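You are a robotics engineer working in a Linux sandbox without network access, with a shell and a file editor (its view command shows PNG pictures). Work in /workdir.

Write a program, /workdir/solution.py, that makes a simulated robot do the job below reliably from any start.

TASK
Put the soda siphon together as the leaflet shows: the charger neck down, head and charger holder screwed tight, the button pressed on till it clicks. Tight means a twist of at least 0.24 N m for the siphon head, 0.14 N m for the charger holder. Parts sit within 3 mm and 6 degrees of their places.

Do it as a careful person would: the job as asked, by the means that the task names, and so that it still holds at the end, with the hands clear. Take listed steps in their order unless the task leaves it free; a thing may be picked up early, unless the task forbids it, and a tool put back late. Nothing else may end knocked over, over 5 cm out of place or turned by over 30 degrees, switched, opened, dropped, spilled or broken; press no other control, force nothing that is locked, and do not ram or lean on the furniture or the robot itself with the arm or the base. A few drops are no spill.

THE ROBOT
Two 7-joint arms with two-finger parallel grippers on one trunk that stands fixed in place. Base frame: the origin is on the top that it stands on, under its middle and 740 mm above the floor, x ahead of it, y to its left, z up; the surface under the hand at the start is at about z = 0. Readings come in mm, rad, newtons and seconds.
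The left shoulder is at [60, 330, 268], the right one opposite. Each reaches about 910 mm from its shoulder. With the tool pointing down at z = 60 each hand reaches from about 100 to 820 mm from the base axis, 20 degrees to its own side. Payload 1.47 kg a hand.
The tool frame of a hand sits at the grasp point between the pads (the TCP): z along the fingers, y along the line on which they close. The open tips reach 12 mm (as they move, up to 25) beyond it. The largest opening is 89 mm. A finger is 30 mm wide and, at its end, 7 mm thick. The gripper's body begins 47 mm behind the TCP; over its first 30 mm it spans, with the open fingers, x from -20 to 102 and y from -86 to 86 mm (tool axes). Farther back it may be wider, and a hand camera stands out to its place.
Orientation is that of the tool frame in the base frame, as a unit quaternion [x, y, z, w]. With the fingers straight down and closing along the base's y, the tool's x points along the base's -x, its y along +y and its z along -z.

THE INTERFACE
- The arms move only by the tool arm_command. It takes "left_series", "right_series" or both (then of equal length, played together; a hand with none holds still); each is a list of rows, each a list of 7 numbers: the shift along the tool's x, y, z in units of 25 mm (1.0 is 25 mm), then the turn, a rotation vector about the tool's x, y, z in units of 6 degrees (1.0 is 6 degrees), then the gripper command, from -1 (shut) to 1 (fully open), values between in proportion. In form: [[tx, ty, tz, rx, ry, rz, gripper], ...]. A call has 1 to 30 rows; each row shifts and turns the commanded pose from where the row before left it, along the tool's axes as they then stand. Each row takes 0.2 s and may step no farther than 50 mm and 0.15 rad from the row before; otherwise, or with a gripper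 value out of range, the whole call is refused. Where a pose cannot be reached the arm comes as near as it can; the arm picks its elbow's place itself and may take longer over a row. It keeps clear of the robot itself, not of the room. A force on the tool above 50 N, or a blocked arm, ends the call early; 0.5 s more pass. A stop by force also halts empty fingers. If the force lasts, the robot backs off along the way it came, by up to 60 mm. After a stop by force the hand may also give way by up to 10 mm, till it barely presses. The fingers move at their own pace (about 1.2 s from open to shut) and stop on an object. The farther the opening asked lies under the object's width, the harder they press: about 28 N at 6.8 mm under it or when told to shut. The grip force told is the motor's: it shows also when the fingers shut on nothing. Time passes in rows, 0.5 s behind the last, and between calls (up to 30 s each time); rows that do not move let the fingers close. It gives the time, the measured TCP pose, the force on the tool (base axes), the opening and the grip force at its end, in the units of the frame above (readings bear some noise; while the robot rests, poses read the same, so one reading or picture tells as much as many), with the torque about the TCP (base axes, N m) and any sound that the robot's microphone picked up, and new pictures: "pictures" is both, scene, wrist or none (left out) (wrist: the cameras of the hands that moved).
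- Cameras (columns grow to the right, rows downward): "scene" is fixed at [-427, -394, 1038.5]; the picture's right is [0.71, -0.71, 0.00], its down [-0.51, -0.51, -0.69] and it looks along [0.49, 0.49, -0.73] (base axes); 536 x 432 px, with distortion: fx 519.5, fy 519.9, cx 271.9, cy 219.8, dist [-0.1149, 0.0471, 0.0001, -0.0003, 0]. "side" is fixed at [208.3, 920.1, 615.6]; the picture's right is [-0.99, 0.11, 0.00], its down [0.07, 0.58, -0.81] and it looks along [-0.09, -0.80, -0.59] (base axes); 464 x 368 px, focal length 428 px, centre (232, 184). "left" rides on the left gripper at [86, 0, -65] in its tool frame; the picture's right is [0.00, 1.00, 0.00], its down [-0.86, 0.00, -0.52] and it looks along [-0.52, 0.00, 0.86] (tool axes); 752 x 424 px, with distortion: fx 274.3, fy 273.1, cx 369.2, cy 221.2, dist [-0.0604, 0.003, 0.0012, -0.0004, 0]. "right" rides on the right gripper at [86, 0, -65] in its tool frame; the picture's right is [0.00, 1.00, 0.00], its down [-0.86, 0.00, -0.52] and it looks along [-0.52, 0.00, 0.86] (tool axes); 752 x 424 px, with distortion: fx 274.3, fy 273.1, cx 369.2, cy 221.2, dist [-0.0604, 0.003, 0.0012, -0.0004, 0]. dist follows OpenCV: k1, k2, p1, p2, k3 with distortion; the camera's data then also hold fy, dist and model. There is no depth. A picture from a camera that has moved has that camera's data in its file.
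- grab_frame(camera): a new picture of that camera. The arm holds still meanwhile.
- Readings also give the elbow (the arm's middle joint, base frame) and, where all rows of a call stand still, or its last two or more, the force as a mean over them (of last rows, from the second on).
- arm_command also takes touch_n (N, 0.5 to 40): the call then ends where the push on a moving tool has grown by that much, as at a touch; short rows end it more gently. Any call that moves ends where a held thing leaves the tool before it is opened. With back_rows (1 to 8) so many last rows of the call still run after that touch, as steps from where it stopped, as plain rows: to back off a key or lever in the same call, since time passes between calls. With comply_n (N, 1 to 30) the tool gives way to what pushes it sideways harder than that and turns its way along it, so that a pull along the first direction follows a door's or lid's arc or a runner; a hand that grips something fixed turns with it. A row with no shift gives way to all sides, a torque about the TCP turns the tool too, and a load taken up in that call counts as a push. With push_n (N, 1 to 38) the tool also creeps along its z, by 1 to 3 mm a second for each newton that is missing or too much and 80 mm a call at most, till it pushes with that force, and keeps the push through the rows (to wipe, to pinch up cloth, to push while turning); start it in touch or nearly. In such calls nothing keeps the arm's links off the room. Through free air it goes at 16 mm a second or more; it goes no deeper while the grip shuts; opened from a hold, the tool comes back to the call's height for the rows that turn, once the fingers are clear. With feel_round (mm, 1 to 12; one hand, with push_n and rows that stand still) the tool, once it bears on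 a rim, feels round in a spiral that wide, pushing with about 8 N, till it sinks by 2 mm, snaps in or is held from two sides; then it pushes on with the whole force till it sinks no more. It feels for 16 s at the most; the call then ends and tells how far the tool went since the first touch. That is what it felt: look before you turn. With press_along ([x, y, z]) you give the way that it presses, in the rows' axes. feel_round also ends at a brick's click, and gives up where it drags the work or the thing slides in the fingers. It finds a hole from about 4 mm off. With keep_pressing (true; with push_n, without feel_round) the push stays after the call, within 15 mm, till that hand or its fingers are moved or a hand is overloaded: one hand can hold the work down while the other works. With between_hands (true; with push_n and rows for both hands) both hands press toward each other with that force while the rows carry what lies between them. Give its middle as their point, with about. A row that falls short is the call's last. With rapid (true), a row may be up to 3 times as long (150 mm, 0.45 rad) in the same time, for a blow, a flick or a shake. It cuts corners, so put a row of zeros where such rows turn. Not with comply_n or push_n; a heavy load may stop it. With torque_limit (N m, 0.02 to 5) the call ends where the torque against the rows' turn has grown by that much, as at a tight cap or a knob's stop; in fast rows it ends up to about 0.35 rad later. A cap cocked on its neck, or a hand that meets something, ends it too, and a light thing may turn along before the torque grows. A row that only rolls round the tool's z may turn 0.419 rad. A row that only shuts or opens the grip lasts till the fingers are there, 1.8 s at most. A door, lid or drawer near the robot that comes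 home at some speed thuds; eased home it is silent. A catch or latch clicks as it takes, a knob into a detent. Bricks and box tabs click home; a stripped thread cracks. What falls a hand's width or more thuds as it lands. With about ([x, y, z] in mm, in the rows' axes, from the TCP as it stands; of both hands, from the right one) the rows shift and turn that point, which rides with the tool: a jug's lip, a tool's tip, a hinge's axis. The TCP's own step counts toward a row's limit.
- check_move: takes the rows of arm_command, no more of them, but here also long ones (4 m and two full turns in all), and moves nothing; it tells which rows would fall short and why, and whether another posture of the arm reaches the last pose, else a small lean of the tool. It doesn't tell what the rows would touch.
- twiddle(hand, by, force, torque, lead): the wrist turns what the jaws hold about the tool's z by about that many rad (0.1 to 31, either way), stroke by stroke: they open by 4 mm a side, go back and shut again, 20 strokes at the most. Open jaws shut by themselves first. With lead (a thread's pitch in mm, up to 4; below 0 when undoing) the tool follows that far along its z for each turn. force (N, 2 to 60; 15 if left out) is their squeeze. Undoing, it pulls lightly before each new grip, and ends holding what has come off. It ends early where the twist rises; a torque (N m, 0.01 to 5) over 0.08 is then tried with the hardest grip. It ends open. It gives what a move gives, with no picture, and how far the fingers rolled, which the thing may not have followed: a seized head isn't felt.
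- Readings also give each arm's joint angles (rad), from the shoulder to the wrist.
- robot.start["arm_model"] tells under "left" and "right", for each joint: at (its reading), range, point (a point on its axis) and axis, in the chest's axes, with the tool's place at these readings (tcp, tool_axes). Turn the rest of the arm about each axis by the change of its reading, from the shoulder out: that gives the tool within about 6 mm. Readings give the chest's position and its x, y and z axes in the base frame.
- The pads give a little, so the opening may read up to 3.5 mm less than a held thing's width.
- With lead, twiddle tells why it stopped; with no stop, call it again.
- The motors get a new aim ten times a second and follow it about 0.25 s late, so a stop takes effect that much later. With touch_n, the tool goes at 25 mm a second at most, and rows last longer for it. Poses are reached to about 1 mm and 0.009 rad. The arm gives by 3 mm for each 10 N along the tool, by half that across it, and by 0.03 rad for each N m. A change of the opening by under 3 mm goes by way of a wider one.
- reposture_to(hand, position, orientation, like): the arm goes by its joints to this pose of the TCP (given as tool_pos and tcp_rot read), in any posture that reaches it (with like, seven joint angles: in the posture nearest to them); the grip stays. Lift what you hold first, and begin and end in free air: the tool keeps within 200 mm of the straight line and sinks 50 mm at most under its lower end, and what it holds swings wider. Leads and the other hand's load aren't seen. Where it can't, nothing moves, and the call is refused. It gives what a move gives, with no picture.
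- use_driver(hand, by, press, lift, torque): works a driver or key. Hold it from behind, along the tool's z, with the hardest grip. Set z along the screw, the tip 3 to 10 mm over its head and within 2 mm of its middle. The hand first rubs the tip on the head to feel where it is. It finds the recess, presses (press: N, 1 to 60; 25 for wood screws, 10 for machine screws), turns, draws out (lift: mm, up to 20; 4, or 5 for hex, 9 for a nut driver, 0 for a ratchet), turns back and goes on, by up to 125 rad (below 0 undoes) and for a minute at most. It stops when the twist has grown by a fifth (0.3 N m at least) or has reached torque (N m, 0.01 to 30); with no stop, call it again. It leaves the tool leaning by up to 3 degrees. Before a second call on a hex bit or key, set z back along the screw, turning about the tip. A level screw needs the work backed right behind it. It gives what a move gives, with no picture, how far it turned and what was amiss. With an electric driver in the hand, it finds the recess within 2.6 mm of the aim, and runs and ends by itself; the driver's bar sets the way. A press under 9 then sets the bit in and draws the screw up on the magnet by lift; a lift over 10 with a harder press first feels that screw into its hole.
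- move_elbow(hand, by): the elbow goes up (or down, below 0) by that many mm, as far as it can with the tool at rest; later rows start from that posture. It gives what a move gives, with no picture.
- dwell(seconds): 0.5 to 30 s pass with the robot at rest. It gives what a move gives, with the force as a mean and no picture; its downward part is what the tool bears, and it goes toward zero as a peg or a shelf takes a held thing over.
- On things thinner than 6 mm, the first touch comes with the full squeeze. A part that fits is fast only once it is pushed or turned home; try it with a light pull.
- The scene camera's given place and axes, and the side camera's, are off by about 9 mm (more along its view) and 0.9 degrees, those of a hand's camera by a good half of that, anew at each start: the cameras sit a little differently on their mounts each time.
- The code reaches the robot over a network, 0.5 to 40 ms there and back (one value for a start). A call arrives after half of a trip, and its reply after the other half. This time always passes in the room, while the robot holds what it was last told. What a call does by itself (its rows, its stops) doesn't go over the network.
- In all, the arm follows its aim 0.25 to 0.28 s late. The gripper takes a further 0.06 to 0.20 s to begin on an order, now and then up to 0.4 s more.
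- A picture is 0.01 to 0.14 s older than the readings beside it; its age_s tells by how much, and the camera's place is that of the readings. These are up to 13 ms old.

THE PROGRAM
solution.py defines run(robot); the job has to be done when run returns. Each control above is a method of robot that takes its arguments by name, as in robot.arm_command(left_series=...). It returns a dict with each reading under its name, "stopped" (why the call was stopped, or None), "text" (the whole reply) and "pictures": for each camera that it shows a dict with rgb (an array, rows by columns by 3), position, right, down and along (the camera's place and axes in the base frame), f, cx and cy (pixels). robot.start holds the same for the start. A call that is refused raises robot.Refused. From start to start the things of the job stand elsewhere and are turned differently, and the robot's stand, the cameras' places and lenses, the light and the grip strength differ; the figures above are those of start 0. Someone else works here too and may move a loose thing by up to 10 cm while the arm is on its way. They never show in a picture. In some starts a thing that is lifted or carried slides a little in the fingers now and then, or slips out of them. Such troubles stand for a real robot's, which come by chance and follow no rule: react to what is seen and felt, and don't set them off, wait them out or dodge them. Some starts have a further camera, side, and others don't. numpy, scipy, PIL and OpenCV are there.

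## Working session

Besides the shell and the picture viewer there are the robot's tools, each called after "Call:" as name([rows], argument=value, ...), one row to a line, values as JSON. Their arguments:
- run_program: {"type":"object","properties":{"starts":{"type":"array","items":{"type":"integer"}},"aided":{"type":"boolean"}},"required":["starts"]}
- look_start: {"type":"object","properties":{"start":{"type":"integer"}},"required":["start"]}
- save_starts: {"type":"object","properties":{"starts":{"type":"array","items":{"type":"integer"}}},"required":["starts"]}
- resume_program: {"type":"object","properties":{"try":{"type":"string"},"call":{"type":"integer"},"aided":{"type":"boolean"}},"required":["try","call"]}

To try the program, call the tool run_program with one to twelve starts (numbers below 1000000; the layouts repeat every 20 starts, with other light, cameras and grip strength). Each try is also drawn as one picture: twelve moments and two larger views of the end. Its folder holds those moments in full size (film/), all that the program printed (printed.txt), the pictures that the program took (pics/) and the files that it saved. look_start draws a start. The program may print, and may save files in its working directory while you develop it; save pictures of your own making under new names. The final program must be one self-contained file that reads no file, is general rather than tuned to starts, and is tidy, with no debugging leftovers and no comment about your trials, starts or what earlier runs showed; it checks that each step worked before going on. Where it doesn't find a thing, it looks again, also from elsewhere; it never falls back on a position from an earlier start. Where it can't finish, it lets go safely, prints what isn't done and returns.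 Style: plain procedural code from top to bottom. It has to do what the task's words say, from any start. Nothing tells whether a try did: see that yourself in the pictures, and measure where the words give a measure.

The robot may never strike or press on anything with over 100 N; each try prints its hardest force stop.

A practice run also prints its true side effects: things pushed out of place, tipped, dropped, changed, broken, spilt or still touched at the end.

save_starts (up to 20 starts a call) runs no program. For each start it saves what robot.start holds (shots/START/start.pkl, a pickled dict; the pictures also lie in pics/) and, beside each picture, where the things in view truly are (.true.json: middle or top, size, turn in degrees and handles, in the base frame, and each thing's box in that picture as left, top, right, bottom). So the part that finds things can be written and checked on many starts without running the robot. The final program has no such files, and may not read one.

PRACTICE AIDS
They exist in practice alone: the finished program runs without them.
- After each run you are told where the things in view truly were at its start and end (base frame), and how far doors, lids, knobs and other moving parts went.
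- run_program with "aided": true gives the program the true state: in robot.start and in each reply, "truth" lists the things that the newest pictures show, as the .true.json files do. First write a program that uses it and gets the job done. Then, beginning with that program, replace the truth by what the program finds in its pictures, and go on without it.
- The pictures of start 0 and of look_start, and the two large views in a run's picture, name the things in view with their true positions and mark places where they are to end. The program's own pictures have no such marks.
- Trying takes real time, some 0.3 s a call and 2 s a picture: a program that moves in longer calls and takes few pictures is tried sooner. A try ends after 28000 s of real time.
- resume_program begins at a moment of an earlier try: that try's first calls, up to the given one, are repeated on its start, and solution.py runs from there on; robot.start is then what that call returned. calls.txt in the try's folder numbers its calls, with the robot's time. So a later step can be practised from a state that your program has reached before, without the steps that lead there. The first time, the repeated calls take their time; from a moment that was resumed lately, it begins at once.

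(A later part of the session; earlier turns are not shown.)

```bash
cd /workdir; ls; ls dev; wc -l dev/*.py solution.py; cat dev/mk.sh
```

```text
dev
pics
runs
shots
solution.py
start0
v
base0.py
devlog.py
kin0.py
loadrun.py
mk.sh
mock.py
off.py
p1_arm.py
p2_camera.py
p3_table.py
p4_shapes.py
p5_fit.py
p6_find.py
p7_survey.py
p8_plan.py
p9_job.py
tabs.pkl
viz.py
x_collect.py
x_common.py
x_exp1.py
x_exp2.py
x_exp3.py
x_exp4.py
x_probe.py
x_run.py
    45 dev/base0.py
    52 dev/devlog.py
    66 dev/kin0.py
    23 dev/loadrun.py
    13 dev/mock.py
    52 dev/off.py
   552 dev/p1_arm.py
   173 dev/p2_camera.py
    45 dev/p3_table.py
   129 dev/p4_shapes.py
   116 dev/p5_fit.py
   155 dev/p6_find.py
   114 dev/p7_survey.py
   159 dev/p8_plan.py
   341 dev/p9_job.py
    22 dev/viz.py
    29 dev/x_collect.py
    58 dev/x_common.py
    17 dev/x_exp1.py
    16 dev/x_exp2.py
    25 dev/x_exp3.py
    36 dev/x_exp4.py
    26 dev/x_probe.py
    55 dev/x_run.py
  1836 solution.py
  4155 total
#!/bin/sh
# usage: mk.sh file...   (dev build: all parts + devlog + extras)
cd /workdir/dev && cat p[0-9]*.py devlog.py "$@" > ../solution.py
```

```bash
cd /workdir; cat dev/p1_arm.py
```

```text
"""Assemble the soda siphon: level tube, riser tube, gasket, head, button, charger, charger holder.

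Units are mm, rad and newtons, in the base frame unless a name says otherwise.
"""
import math

import cv2
import numpy as np
from scipy import ndimage
from scipy.optimize import least_squares
from scipy.sparse.csgraph import dijkstra
from scipy.spatial import cKDTree
from scipy.spatial.transform import Rotation

HANDS = ('left', 'right')
UP = np.array([0.0, 0.0, 1.0])

state = {}   # the robot, its newest readings, what each hand holds, the hand cameras' mounts
world = {}   # name of a loose thing -> its pose, as last seen or set down
stack = {}   # name of a part that sits on the bottle -> its pose in the bottle's frame


class Trouble(Exception):
    """A step did not work."""


# ---------------------------------------------------------------- small geometry

def unit(v):
    return v / np.linalg.norm(v, axis=-1, keepdims=True)


def turn_by(vector):
    return Rotation.from_rotvec(vector).as_matrix()


def turn_of(rot):
    return Rotation.from_matrix(rot).as_rotvec()


def heading(angle):
    return np.array([math.cos(angle), math.sin(angle), 0.0])


def tool_down(yaw, lean=0.0):
    """The tool pointing down, its camera looking toward yaw, its fingers leaning toward yaw."""
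    return turn_by(UP * yaw) @ turn_by([0.0, -lean, 0.0]) @ np.diag([-1.0, 1.0, -1.0])


def standing(x, y, z=0.0, yaw=0.0):
    """The pose of an upright thing: the middle of its foot, and its axes."""
    return np.array([x, y, z], float), turn_by(UP * yaw)


def compose(outer, inner):
    return outer[0] + outer[1] @ inner[0], outer[1] @ inner[1]


def invert(pose):
    return -pose[1].T @ pose[0], pose[1].T


def shifted(pose, by):
    return pose[0] + np.asarray(by, float), pose[1]


# ---------------------------------------------------------------- kinematics

JOINT_POINTS = np.array([[0, 0, 0], [0, 0, 0], [0, 0, 293], [52.5, 0, 293],
                         [-25, 0, 635.5], [-25, 0, 635.5], [-101, 0, 732.5]])
TCP_AT_ZERO = np.array([-101, 0, 882.3])
TOOL_AT_ZERO = np.diag([-1.0, -1.0, 1.0])
JOINT_LOW = np.array([-3.054, -2.024, -3.054, -0.052, -3.054, -1.658, -3.054])
JOINT_HIGH = np.array([3.054, 2.059, 3.054, 3.159, 3.054, 3.106, 3.054])
MIRROR = {'left': -1.0, 'right': 1.0}
WIDEST = 88.7


def shoulder(hand):
    return np.array([60.0, -330.0 * MIRROR[hand], 268.0])


def link_frames(hand, joints):
    """Turn and shift of each link from its place at zero angles, for many postures at once."""
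    count = len(joints)
    rot, shift = np.tile(np.eye(3), (count, 1, 1)), np.tile(shoulder(hand), (count, 1))
    rots, shifts = [], []
    for i in range(7):
        angle = joints[:, i] * (MIRROR[hand] if i % 2 == 0 else 1.0)
        a, b = (0, 1) if i % 2 == 0 else (2, 0)
        turn = np.tile(np.eye(3), (count, 1, 1))
        turn[:, a, a] = turn[:, b, b] = np.cos(angle)
        turn[:, b, a], turn[:, a, b] = np.sin(angle), -np.sin(angle)
        pivot = shift + rot @ JOINT_POINTS[i]
        rot = rot @ turn
        shift = pivot - rot @ JOINT_POINTS[i]
        rots.append(rot)
        shifts.append(shift)
    return np.stack(rots, 1), np.stack(shifts, 1)


def tool_poses(hand, joints):
    rots, shifts = link_frames(hand, joints)
    return shifts[:, 6] + rots[:, 6] @ TCP_AT_ZERO, rots[:, 6] @ TOOL_AT_ZERO


def solve_joints(hand, places, rots, seeds, rounds=22):
    """Postures near the seeds that reach the poses, and which of them do."""
    joints = np.array(seeds, float)
    for _ in range(rounds):
        link_rots, shifts = link_frames(hand, joints)
        tcp = shifts[:, 6] + link_rots[:, 6] @ TCP_AT_ZERO
        left_over = rots @ (link_rots[:, 6] @ TOOL_AT_ZERO).transpose(0, 2, 1)
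        miss = np.hstack([(places - tcp) / 300, turn_of(left_over)])
        axes = np.stack([link_rots[:, i, :, 1] if i % 2 else link_rots[:, i, :, 2] * MIRROR[hand]
                         for i in range(7)], 1)
        pivots = shifts + np.einsum('nijk,ik->nij', link_rots, JOINT_POINTS)
        slope = np.concatenate([np.cross(axes, tcp[:, None] - pivots) / 300, axes], 2)
        normal = slope.transpose(0, 2, 1) @ slope + 1e-3 * np.eye(6)
        step = (slope @ np.linalg.solve(normal, miss[..., None]))[..., 0]
        step /= np.maximum(1, np.abs(step).max(1, keepdims=True) / 0.4)
        joints = np.clip(joints + step, JOINT_LOW + 0.04, JOINT_HIGH - 0.04)
    return joints, np.linalg.norm(miss, axis=1) < 3e-3


def seed_joints(hand, places, rots, swing):
    """Elbow-up postures that face the poses, the elbow swung aside by an angle."""
    wrists = places - 220 * rots[:, :, 2] - shoulder(hand)
    joints = np.tile([0.0, -0.3, 0.0, 2.1, 0.0, 1.3, 0.0], (len(places), 1))
    joints[:, 0] = MIRROR[hand] * np.arctan2(wrists[:, 1], wrists[:, 0]) + swing
    joints[:, 2] = -swing
    rest = tool_poses(hand, joints)[1].transpose(0, 2, 1) @ rots
    joints[:, 6] = MIRROR[hand] * np.arctan2(rest[:, 1, 0] - rest[:, 0, 1], rest[:, 0, 0] + rest[:, 1, 1])
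    return np.clip(joints, JOINT_LOW + 0.04, JOINT_HIGH - 0.04)


# ---------------------------------------------------------------- the robot's and the things' bulk

# link, x, y, z, radius: the right arm at zero angles; the left one is its mirror image
ARM_BALLS = np.array([
    [0, 0, 0, -60, 50], [0, 0, 0, 0, 54], [0, 0, 40, 0, 52],
    [1, 0, 85, 0, 52], [1, 0, 85, 60, 52], [1, 0, 70, 115, 50], [1, 0, 15, 130, 50],
    [2, 0, 0, 190, 50], [2, 25, 0, 245, 50], [2, 52, 0, 293, 52],
    [3, 52, -50, 293, 50], [3, 52, -95, 293, 48], [3, 10, -100, 350, 45], [3, -25, -90, 405, 48],
    [3, -25, -20, 415, 50], [3, -25, 0, 465, 48],
    [4, -25, 0, 510, 46], [4, -25, -50, 555, 36], [4, -25, -80, 600, 38], [4, -25, -65, 636, 44],
    [5, -25, -5, 636, 48], [5, -65, 0, 630, 48], [5, -101, 0, 615, 46], [5, -98, 0, 670, 46]])

# foot, axis, height, radius: the mast between the arms, and the arms' bases
FIXED_CYLINDERS = [
    ([0, 0, 0], UP, 85, 50), ([-85, 0, 82], UP, 38, 38), ([-25, 0, 82], UP, 32, 40), ([42, 0, 82], UP, 32, 44),
    ([0, 0, 105], unit(np.array([-160.0, 0, 595])), 620, 24), ([-160, 0, 700], UP, 200, 26),
    ([-110, 0, 800], UP, 180, 95)]
for side in (330, -330):
    FIXED_CYLINDERS += [([60, side, 0], UP, 215, 49), ([60, side, 0], UP, 14, 66), ([-8, side, 0], UP, 65, 30)]
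FIXED_BALLS = np.array([[*(np.array(foot) + axis * z), radius * 1.08] for foot, axis, height, radius in FIXED_CYLINDERS if height > 60
                        for z in np.linspace(min(0.7 * radius, height / 2), height - 0.4 * radius, 2 + int(2 * height / radius))])

# foot, height, radius of the upright cylinders that enclose each part
BULK = {
    'bottle': [((0, 0, 0), 122, 30), ((0, 0, 122), 18, 19)],
    'level tube': [((0, 0, 0), 41, 16)],
    'riser tube': [((0, 0, 0), 120, 6), ((0, 0, 120), 16, 13)],
    'gasket': [((0, 0, 0), 8, 15.5)],
    'head': [((0, 0, 0), 48, 25.5), ((0, 0, 48), 22, 13.5), ((42, 0, 24), 22, 12), ((42, 0, 46), 9, 5), ((61, 0, 26), 13, 8), ((74, 0, 13), 22, 9)],
    'button': [((0, 0, 0), 15, 9.5)],
    'charger': [((0, 0, 0), 64, 9)],
    'holder': [((0, 0, 0), 72, 18)],
    'rack': [((0, 0, 0), 75, 10)],
}
TABLE_SIZE = (850.0, 1300.0)
RACK_SIZE = (220.0, 70.0, 40.0)
LEAFLET_SIZE = (420.0, 193.0, 265.0)


def tip_reach(width):
    """How far the finger tips reach beyond the TCP at an opening; they swing on an arc."""
    return math.sqrt(55.0 ** 2 - (35.5 - (WIDEST - width) / 2) ** 2) - 30.0


def hand_balls(width):
    """x, y, z, radius in the tool frame, from the wrist to the finger tips."""
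    half, tip = width / 2, tip_reach(width)
    balls = [[0, 0, -175, 43], [0, 0, -140, 43], [0, 46, -165, 14], [0, -46, -165, 14], [-40, 0, -100, 29],
             [96, 0, -80, 25], [62, 0, -108, 12], [0, 0, -70, 24]]
    for s in (-1, 1):
        balls += [[0, s * 18, -108, 35], [0, s * 29, -70, 25], [0, s * (43 + 0.37 * width), -40 - 0.31 * width, 13],
                  [0, s * (32 + 0.42 * width), -31 - 0.25 * width, 14], [0, s * (half + 12), tip - 46, 15]]
        balls += [[x, s * (half + 6.5), tip - back, 6.5] for x in (-8.5, 0, 8.5) for back in (32, 23, 14)]
        balls += [[x, s * (half + 3.5), tip - 3.5, 3.5] for x in (-11.5, -4, 4, 11.5)]
    return np.array(balls, float)


def load_balls(name, grip):
    """Balls round a held part; grip is its pose in the tool frame."""
    balls = []
    for foot, height, radius in BULK[name]:
        inset = min(height / 2, 0.7 * radius)
        for z in np.linspace(inset, height - inset, 1 + int(height / max(radius, 8))):
            balls.append([*(grip[0] + grip[1] @ (np.array(foot) + UP * z)), radius])
    return np.array(balls)


def robot_balls(hand, joints, in_tool):
    rots, shifts = link_frames(hand, joints)
    links = ARM_BALLS[:, 0].astype(int)
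    arm = np.einsum('nkij,kj->nki', rots[:, links], ARM_BALLS[:, 1:4] * [1, MIRROR[hand], 1]) + shifts[:, links]
    on_last_link = in_tool[:, :3] @ TOOL_AT_ZERO.T + TCP_AT_ZERO
    tool = on_last_link @ rots[:, 6].transpose(0, 2, 1) + shifts[:, 6, None]
    return np.concatenate([arm, tool], 1), np.concatenate([ARM_BALLS[:, 4], in_tool[:, 3]])


def cylinder_distance(points, foot, axis, height, radius):
    offset = points - np.asarray(foot, float)
    along = offset @ axis
    out = np.sqrt(np.maximum(np.einsum('...i,...i', offset, offset) - along ** 2, 0)) - radius
    over = np.abs(along - height / 2) - height / 2
    return np.hypot(np.maximum(out, 0), np.maximum(over, 0)) + np.minimum(np.maximum(out, over), 0)


def box_distance(local, size):
    out = np.abs(local - UP * size[2] / 2) - np.array(size) / 2
    return np.linalg.norm(np.maximum(out, 0), axis=-1) + np.minimum(out.max(-1), 0)


def pieces_of(name, pose):
    """A thing and, for the bottle, the parts that sit on it by now, each with its pose."""
    return [(name, pose)] + [(part, compose(pose, place)) for part, place in stack.items() if name == 'bottle']


def thing_distance(points, name, pose):
    local = (points - pose[0]) @ pose[1]
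    if name == 'leaflet':
        _, depth, height = LEAFLET_SIZE
        before_face = (local[..., 2] * depth - (local[..., 1] + depth / 2) * height) / math.hypot(depth, height)
        return np.maximum(box_distance(local, LEAFLET_SIZE), before_face) - 8
    distance = np.min([cylinder_distance(points, place + rot @ foot, rot[:, 2], height, radius)
                       for piece, (place, rot) in pieces_of(name, pose) for foot, height, radius in BULK[piece]], 0)
    return np.minimum(distance, box_distance(local, RACK_SIZE) - 2) if name == 'rack' else distance


def room_distance(points, skip=()):
    """Distance of points from the things on the table and from the robot's fixed parts."""
    distance = np.min([cylinder_distance(points, *cylinder) for cylinder in FIXED_CYLINDERS], 0)
    for name, pose in world.items():
        if name not in skip:
            distance = np.minimum(distance, thing_distance(points, name, pose))
    return distance


def wall_distance(points):
    """The wall runs along the table's far edge."""
    centre, axes = state['table']
    return TABLE_SIZE[0] / 2 - 10 - (points - centre) @ axes[:, 0]


def on_table(points, margin):
    centre, axes = state['table']
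    return (np.abs((points - centre) @ axes)[..., :2] < np.array(TABLE_SIZE) / 2 - margin).all(-1)


def ball_gaps(centres, radii, other_centres, other_radii):
    squares = (np.einsum('nki,nki->nk', centres, centres)[:, :, None] - 2 * centres @ other_centres.transpose(0, 2, 1)
               + np.einsum('nki,nki->nk', other_centres, other_centres)[:, None])
    return (np.sqrt(np.maximum(squares, 0)) - radii[:, None] - other_radii).min((1, 2))


def clearance(hand, joints, width, load=None, near=(), table=True, beside=None):
    """The least gap that each posture leaves to the room, the other arm and the arm itself.

    The things named in near may be all but touched. Without table, so may the table, by fingers and load.
    Beside is the other arm's posture, if not its present one."""
    if len(joints) > 200:
        return np.concatenate([clearance(hand, joints[i:i + 200], width, load, near, table, beside)
                               for i in range(0, len(joints), 200)])
    in_tool = hand_balls(width) if load is None else np.vstack([hand_balls(width), load_balls(*load)])
    centres, radii = robot_balls(hand, joints, in_tool)
    wrist, flange = 16, len(ARM_BALLS)
    gap = (room_distance(centres[:, 7:], near) - radii[7:]).min(1)
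    for name in near:
        close = (thing_distance(centres[:, 7:], name, world[name]) - radii[7:]).min(1)
        gap = np.minimum(gap, np.where(close > -2, close + 18, close))
    heights = centres[:, 7:, 2] - radii[7:] - state['keep above']
    gap = np.minimum(gap, heights[:, :None if table else flange + 1].min(1))
    gap = np.minimum(gap, (wall_distance(centres) - radii).min(1))
    gap = np.minimum(gap, np.hypot(*(centres[:, 20, :2] - shoulder(hand)[:2]).T) - 40)
    gap = np.minimum(gap, ball_gaps(centres[:, wrist:], radii[wrist:], centres[:, :7], radii[:7]) - 4)
    gap = np.minimum(gap, ball_gaps(centres[:, flange + 4:], radii[flange + 4:], centres[:, 7:17], radii[7:17]))
    other = other_hand(hand)
    others, other_radii = robot_balls(other, (joints_of(other) if beside is None else beside)[None], hand_balls(WIDEST))
    return np.minimum(gap, ball_gaps(centres, radii, others, other_radii) - 6)


# ---------------------------------------------------------------- readings and plain moves

def other_hand(hand):
    return 'right' if hand == 'left' else 'left'


def joints_of(hand):
    return np.array(state['now'][hand + '_joint angles'], float)


def tool_of(hand):
    now = state['now']
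    return np.array(now[hand + '_tool_pos'], float), Rotation.from_quat(now[hand + '_tcp_rot']).as_matrix()


def opening_of(hand):
    return state['now'][hand + '_opening']


def grip_value(width):
    return float(np.clip(2 * width / WIDEST - 1, -1, 1))


def rows_to(hand, goal, stride, twist=0.12):
    """Rows that lead the tool straight from where it stands to a pose."""
    place, rot = tool_of(hand)
    way, turn = goal[0] - place, turn_of(rot.T @ goal[1])
    count = max(1, math.ceil(np.linalg.norm(way) / stride), math.ceil(np.linalg.norm(turn) / twist))
    rows = []
    for _ in range(count):
        step = np.concatenate([rot.T @ way / count / 25, np.degrees(turn) / count / 6])
        rows.append([*map(float, step), grip_value(state['width'][hand])])
        rot = rot @ turn_by(turn / count)
    return rows


def roll_rows(hand, angle, step):
    count = max(1, math.ceil(abs(angle) / step))
    return [[0.0] * 5 + [math.degrees(angle / count) / 6, grip_value(state['width'][hand])] for _ in range(count)]


def still_rows(hand, count):
    return [[0.0] * 6 + [grip_value(state['width'][hand])] for _ in range(count)]


def take_reply(hand, reply):
    """Note a move's readings and sounds, and whether the hand still has its load. Returns why it was stopped."""
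    state['now'] = reply
    state['heard'] += ' '.join(line for line in reply['text'].splitlines() if line.startswith('heard'))
    log_call(hand)  #DEV
    if state['load'][hand] and (opening_of(hand) < 4 or 'left the tool' in (reply['stopped'] or '')):
        name, grip = state['load'][hand]
        state['load'][hand], state['last seen'][name] = None, compose(tool_of(hand), grip)[0]
        raise Trouble(f'the {name} left the fingers')
    return reply['stopped']


def play(hand, rows, **options):
    """Run rows; returns why they were stopped, or None."""
    for first in range(0, len(rows), 30):
        stopped = take_reply(hand, state['robot'].arm_command(**{hand + '_series': rows[first:first + 30]}, **options))
        if stopped:
            return stopped
    return None


def slide(hand, goal, stride=20.0, within=4.0):
    """Move the tool straight through free air, and once or twice more if it ends too far from the goal."""
    for _ in range(3):
        if play(hand, rows_to(hand, goal, stride) + still_rows(hand, int(within < 1))):
            raise Trouble(f'the {hand} hand was stopped on its way')
        off = np.linalg.norm(tool_of(hand)[0] - goal[0])
        if off < within or off > 12:
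            break
    if off > 5:
        raise Trouble(f'the {hand} hand fell short')


def feel_toward(hand, goal, force, stride=4.0):
    """Move the tool straight to a pose, but only till it touches something. Returns whether it did."""
    return bool(play(hand, rows_to(hand, goal, stride), touch_n=force))


def set_fingers(hand, width):
    if width != state['width'][hand]:
        state['width'][hand] = width
        play(hand, still_rows(hand, 1))


# ---------------------------------------------------------------- planned moves

# joints 2 to 6 of an arm that is drawn up, loosely and tightly
FOLDS = [(-0.45, 0.0, 1.95, 0.0, 1.65), (-0.9, 0.0, 2.2, 0.0, 1.8)]


def raised(hand, joints, fold):
    """A posture high over the table that faces the same way."""
    wrist = robot_balls(hand, joints[None], np.zeros((0, 4)))[0][0, 20] - shoulder(hand)
    return np.array([MIRROR[hand] * math.atan2(wrist[1], wrist[0]), *fold, joints[6]])


def passing_postures(hand, start, goal, count):
    """Postures, by chance, that a route may pass: near its ends, and high up between them."""
    dice = state['dice']
    overs = np.array([[raised(hand, end, fold) for end in (start, goal)] for fold in FOLDS])
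    ends = overs[0] + dice.uniform(-0.2, 1.2, (count, 1, 1)) * (overs[1] - overs[0])
    share = dice.uniform(-1, 2, (count, 1))
    postures = (ends[:, 0] + np.clip(share, 0, 1) * (ends[:, 1] - ends[:, 0])
                + np.maximum(-share, 0) * (start - ends[:, 0]) + np.maximum(share - 1, 0) * (goal - ends[:, 1]))
    postures += dice.normal(size=(count, 7)) * dice.uniform(0, 1, (count, 1)) * [0.4, 0.3, 0.4, 0.3, 0.3, 0.3, 0.9]
    return np.clip(np.vstack([*overs, postures]), JOINT_LOW + 0.1, JOINT_HIGH - 0.1)


def find_route(hand, goal, width, load):
    """Postures to pass on the way to a goal posture, or None."""
    ends = np.array([joints_of(hand), goal])
    end_places, end_gaps = tool_poses(hand, ends)[0], clearance(hand, ends, width, load)

    def clear(postures):
        """A route keeps 22 mm clear, but near its ends it need be no clearer than they are."""
        far = np.linalg.norm(tool_poses(hand, postures)[0][:, None] - end_places, axis=2)
        return clearance(hand, postures, width, load) >= np.minimum((end_gaps - 1.5 + 0.12 * far).min(1), 22)

    def leg_clear(a, b):
        line = np.linspace(a, b, 2 + int(np.abs((b - a) * [1, 1, 1, 1, 0.7, 0.7, 0.35]).max() / 0.04))
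        return clear(line[2::5]).all() and clear(line).all() if len(line) > 12 else clear(line).all()

    if end_gaps[1] < 1:
        return None
    if leg_clear(*ends):
        return [goal]
    passes = np.vstack([passing_postures(hand, *ends, 250), *state['trail'][hand][-16:]])
    nodes = np.vstack([ends, passes[clear(passes)]])
    costs = np.linalg.norm((nodes[:, None] - nodes) * [1, 1.3, 1, 1, 0.7, 0.7, 0.4], axis=2)
    costs = 0.4 + costs + 0.25 * costs ** 2
    costs[0, 1], passed = np.inf, set()
    for _ in range(150):
        before = dijkstra(costs, indices=0, return_predecessors=True)[1]
        if before[1] < 0:
            break
        path = [1]
        while path[0] != 0:
            path.insert(0, before[path[0]])
        for a, b in zip(path, path[1:]):
            if (a, b) not in passed and not leg_clear(nodes[a], nodes[b]):
                costs[a, b] = costs[b, a] = np.inf
                costs[:, b] *= 1.1 if b != 1 else 1.0
                costs[a, :] *= 1.1 if a != 0 else 1.0
                break
            passed.add((a, b))
        else:
            return list(nodes[path[1:]])
    return None


def travel(hand, goal):
    """Go by the joints to a posture; returns whether the arm got there."""
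    route = find_route(hand, goal, opening_of(hand), state['load'][hand])
    if route is None:
        log('no route', hand, goal)  #DEV
        return False
    last = joints_of(hand)
    for corner in route:
        state['trail'][hand].append(last)
        legs = 1 + int(max(np.abs(corner - last)[:6].max() / 1.0, abs(corner[6] - last[6]) / 2.6))
        for joints in np.linspace(last, corner, legs + 1)[1:]:
            places, rots = tool_poses(hand, joints[None])
            try:
                reply = state['robot'].reposture_to(
                    hand=hand, position=places[0].tolist(),
                    orientation=Rotation.from_matrix(rots[0]).as_quat().tolist(), like=joints.tolist())
            except state['robot'].Refused as refusal:
                log('refused', hand, places[0], joints, refusal)  #DEV
                return False
            if take_reply(hand, reply):
                return False
            log_posture(hand, joints)  #DEV
        last = corner
    return True


def park_postures(hand):
    """Drawn-up postures that keep off the wall, those turned farthest to the arm's own side first."""
    roll = float(np.clip(joints_of(hand)[6], -2.0, 2.0))
    postures = np.array([[bearing, *fold, roll] for bearing in np.arange(-1.1, 1.0, 0.25) for fold in FOLDS])
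    centres, radii = robot_balls(hand, postures * [1, 1, 1, 1, 1, 1, 0], np.array([[0, 0, -80, 125.0]]))
    return postures[(wall_distance(centres) - radii).min(1) > 25]


def park(hand, postures=None):
    for goal in park_postures(hand)[:6] if postures is None else postures:
        if np.abs(joints_of(hand) - goal)[:6].max() < 0.05 or travel(hand, goal):
            return True
    return False


def rate_paths(hand, paths, width, load, near, beside):
    """Rate paths, each a list of tool poses joined by straight moves. The load counts at a path's start only.

    Returns (rating, index, postures), best first, for those that are in reach and clear."""
    swings = (0.0, -0.9, 0.9)
    places = np.array([[pose[0] for pose in path] for path in paths] * len(swings))
    rots = np.array([[pose[1] for pose in path] for path in paths] * len(swings))
    postures = np.zeros((*places.shape[:2], 7))
    postures[:, -1] = seed_joints(hand, places[:, -1], rots[:, -1], np.repeat(swings, len(paths)))
    gap = np.full(len(places), 30.0)
    alive = np.flatnonzero(np.linalg.norm(places[:, -1] - shoulder(hand), axis=1) < 950)
    for k in reversed(range(places.shape[1])):
        if not len(alive):
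            return []
        last = k == places.shape[1] - 1
        seeds = postures[alive, k if last else k + 1]
        postures[alive, k], reached = solve_joints(hand, places[alive, k], rots[alive, k], seeds, 22 if last else 6)
        alive = alive[reached]
        if len(alive):
            gaps = clearance(hand, postures[alive, k], width, None if k else load, near if k else (), False, beside)
            gap[alive] = np.minimum(gap[alive], gaps)
            alive = alive[gap[alive] > 2]
    margin = np.minimum(postures - JOINT_LOW, JOINT_HIGH - postures).min((1, 2))
    stretched = np.maximum(0.7 - postures[:, :, 3].min(1), 0)
    rating = (np.minimum(gap, 22) + 40 * np.minimum(margin, 0.35) - 30 * stretched
              - 2.5 * np.abs(postures[:, -1, 2]) - 2.5 * np.abs(postures[:, -1, 4]))
    return [(rating[i], i % len(paths), postures[i]) for i in alive[np.argsort(-rating[alive])]]


def waiting_posture(hand, choice):
    """Where an arm may wait: from 0, far to its own side, to 1, far to the other."""
    postures = park_postures(hand)
    return postures[round(choice * (len(postures) - 1))]


def best_way(hand, paths, width, near, beside, load=None):
    """The best path for a hand while the other arm has the posture beside, leaving out dead ends; or None."""
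    for rating, i, postures in rate_paths(hand, paths, width, load, near, beside) if paths else ():
        if not any(hand == other and np.abs((postures[0] - dead) * [1, 1, 1, 1, 1, 1, 0.15]).max() < 0.25
                   for other, dead in state['dead ends']):
            return {'rating': rating, 'hand': hand, 'path': paths[i], 'postures': postures, 'width': width, 'beside': beside}
    return None


def best_of(ways):
    return max(filter(None, ways), key=lambda way: way['rating'], default=None)


def set_out(plan, *arguments):
    """Plan a way and bring its hand to the start of it; plan anew where the arms cannot get there."""
    for _ in range(8):
        way = plan(*arguments)
        if way is None:
            break
        hand, other = way['hand'], other_hand(way['hand'])
        log(plan.__name__, arguments[0] if isinstance(arguments[0], str) else '', hand, 'rating %.0f' % way['rating'], way['postures'][0], 'tool z', way['path'][-1][1][:, 2])  #DEV
        if state['load'][hand] is None:
            set_fingers(hand, way['width'])
        if way['beside'] is None or park(other, [way['beside']]) or (park(hand) and park(other, [way['beside']])):
            if travel(hand, way['postures'][0]):
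                return way
        state['dead ends'].append((hand, way['postures'][0]))
    raise Trouble('the arms found no way there')
```

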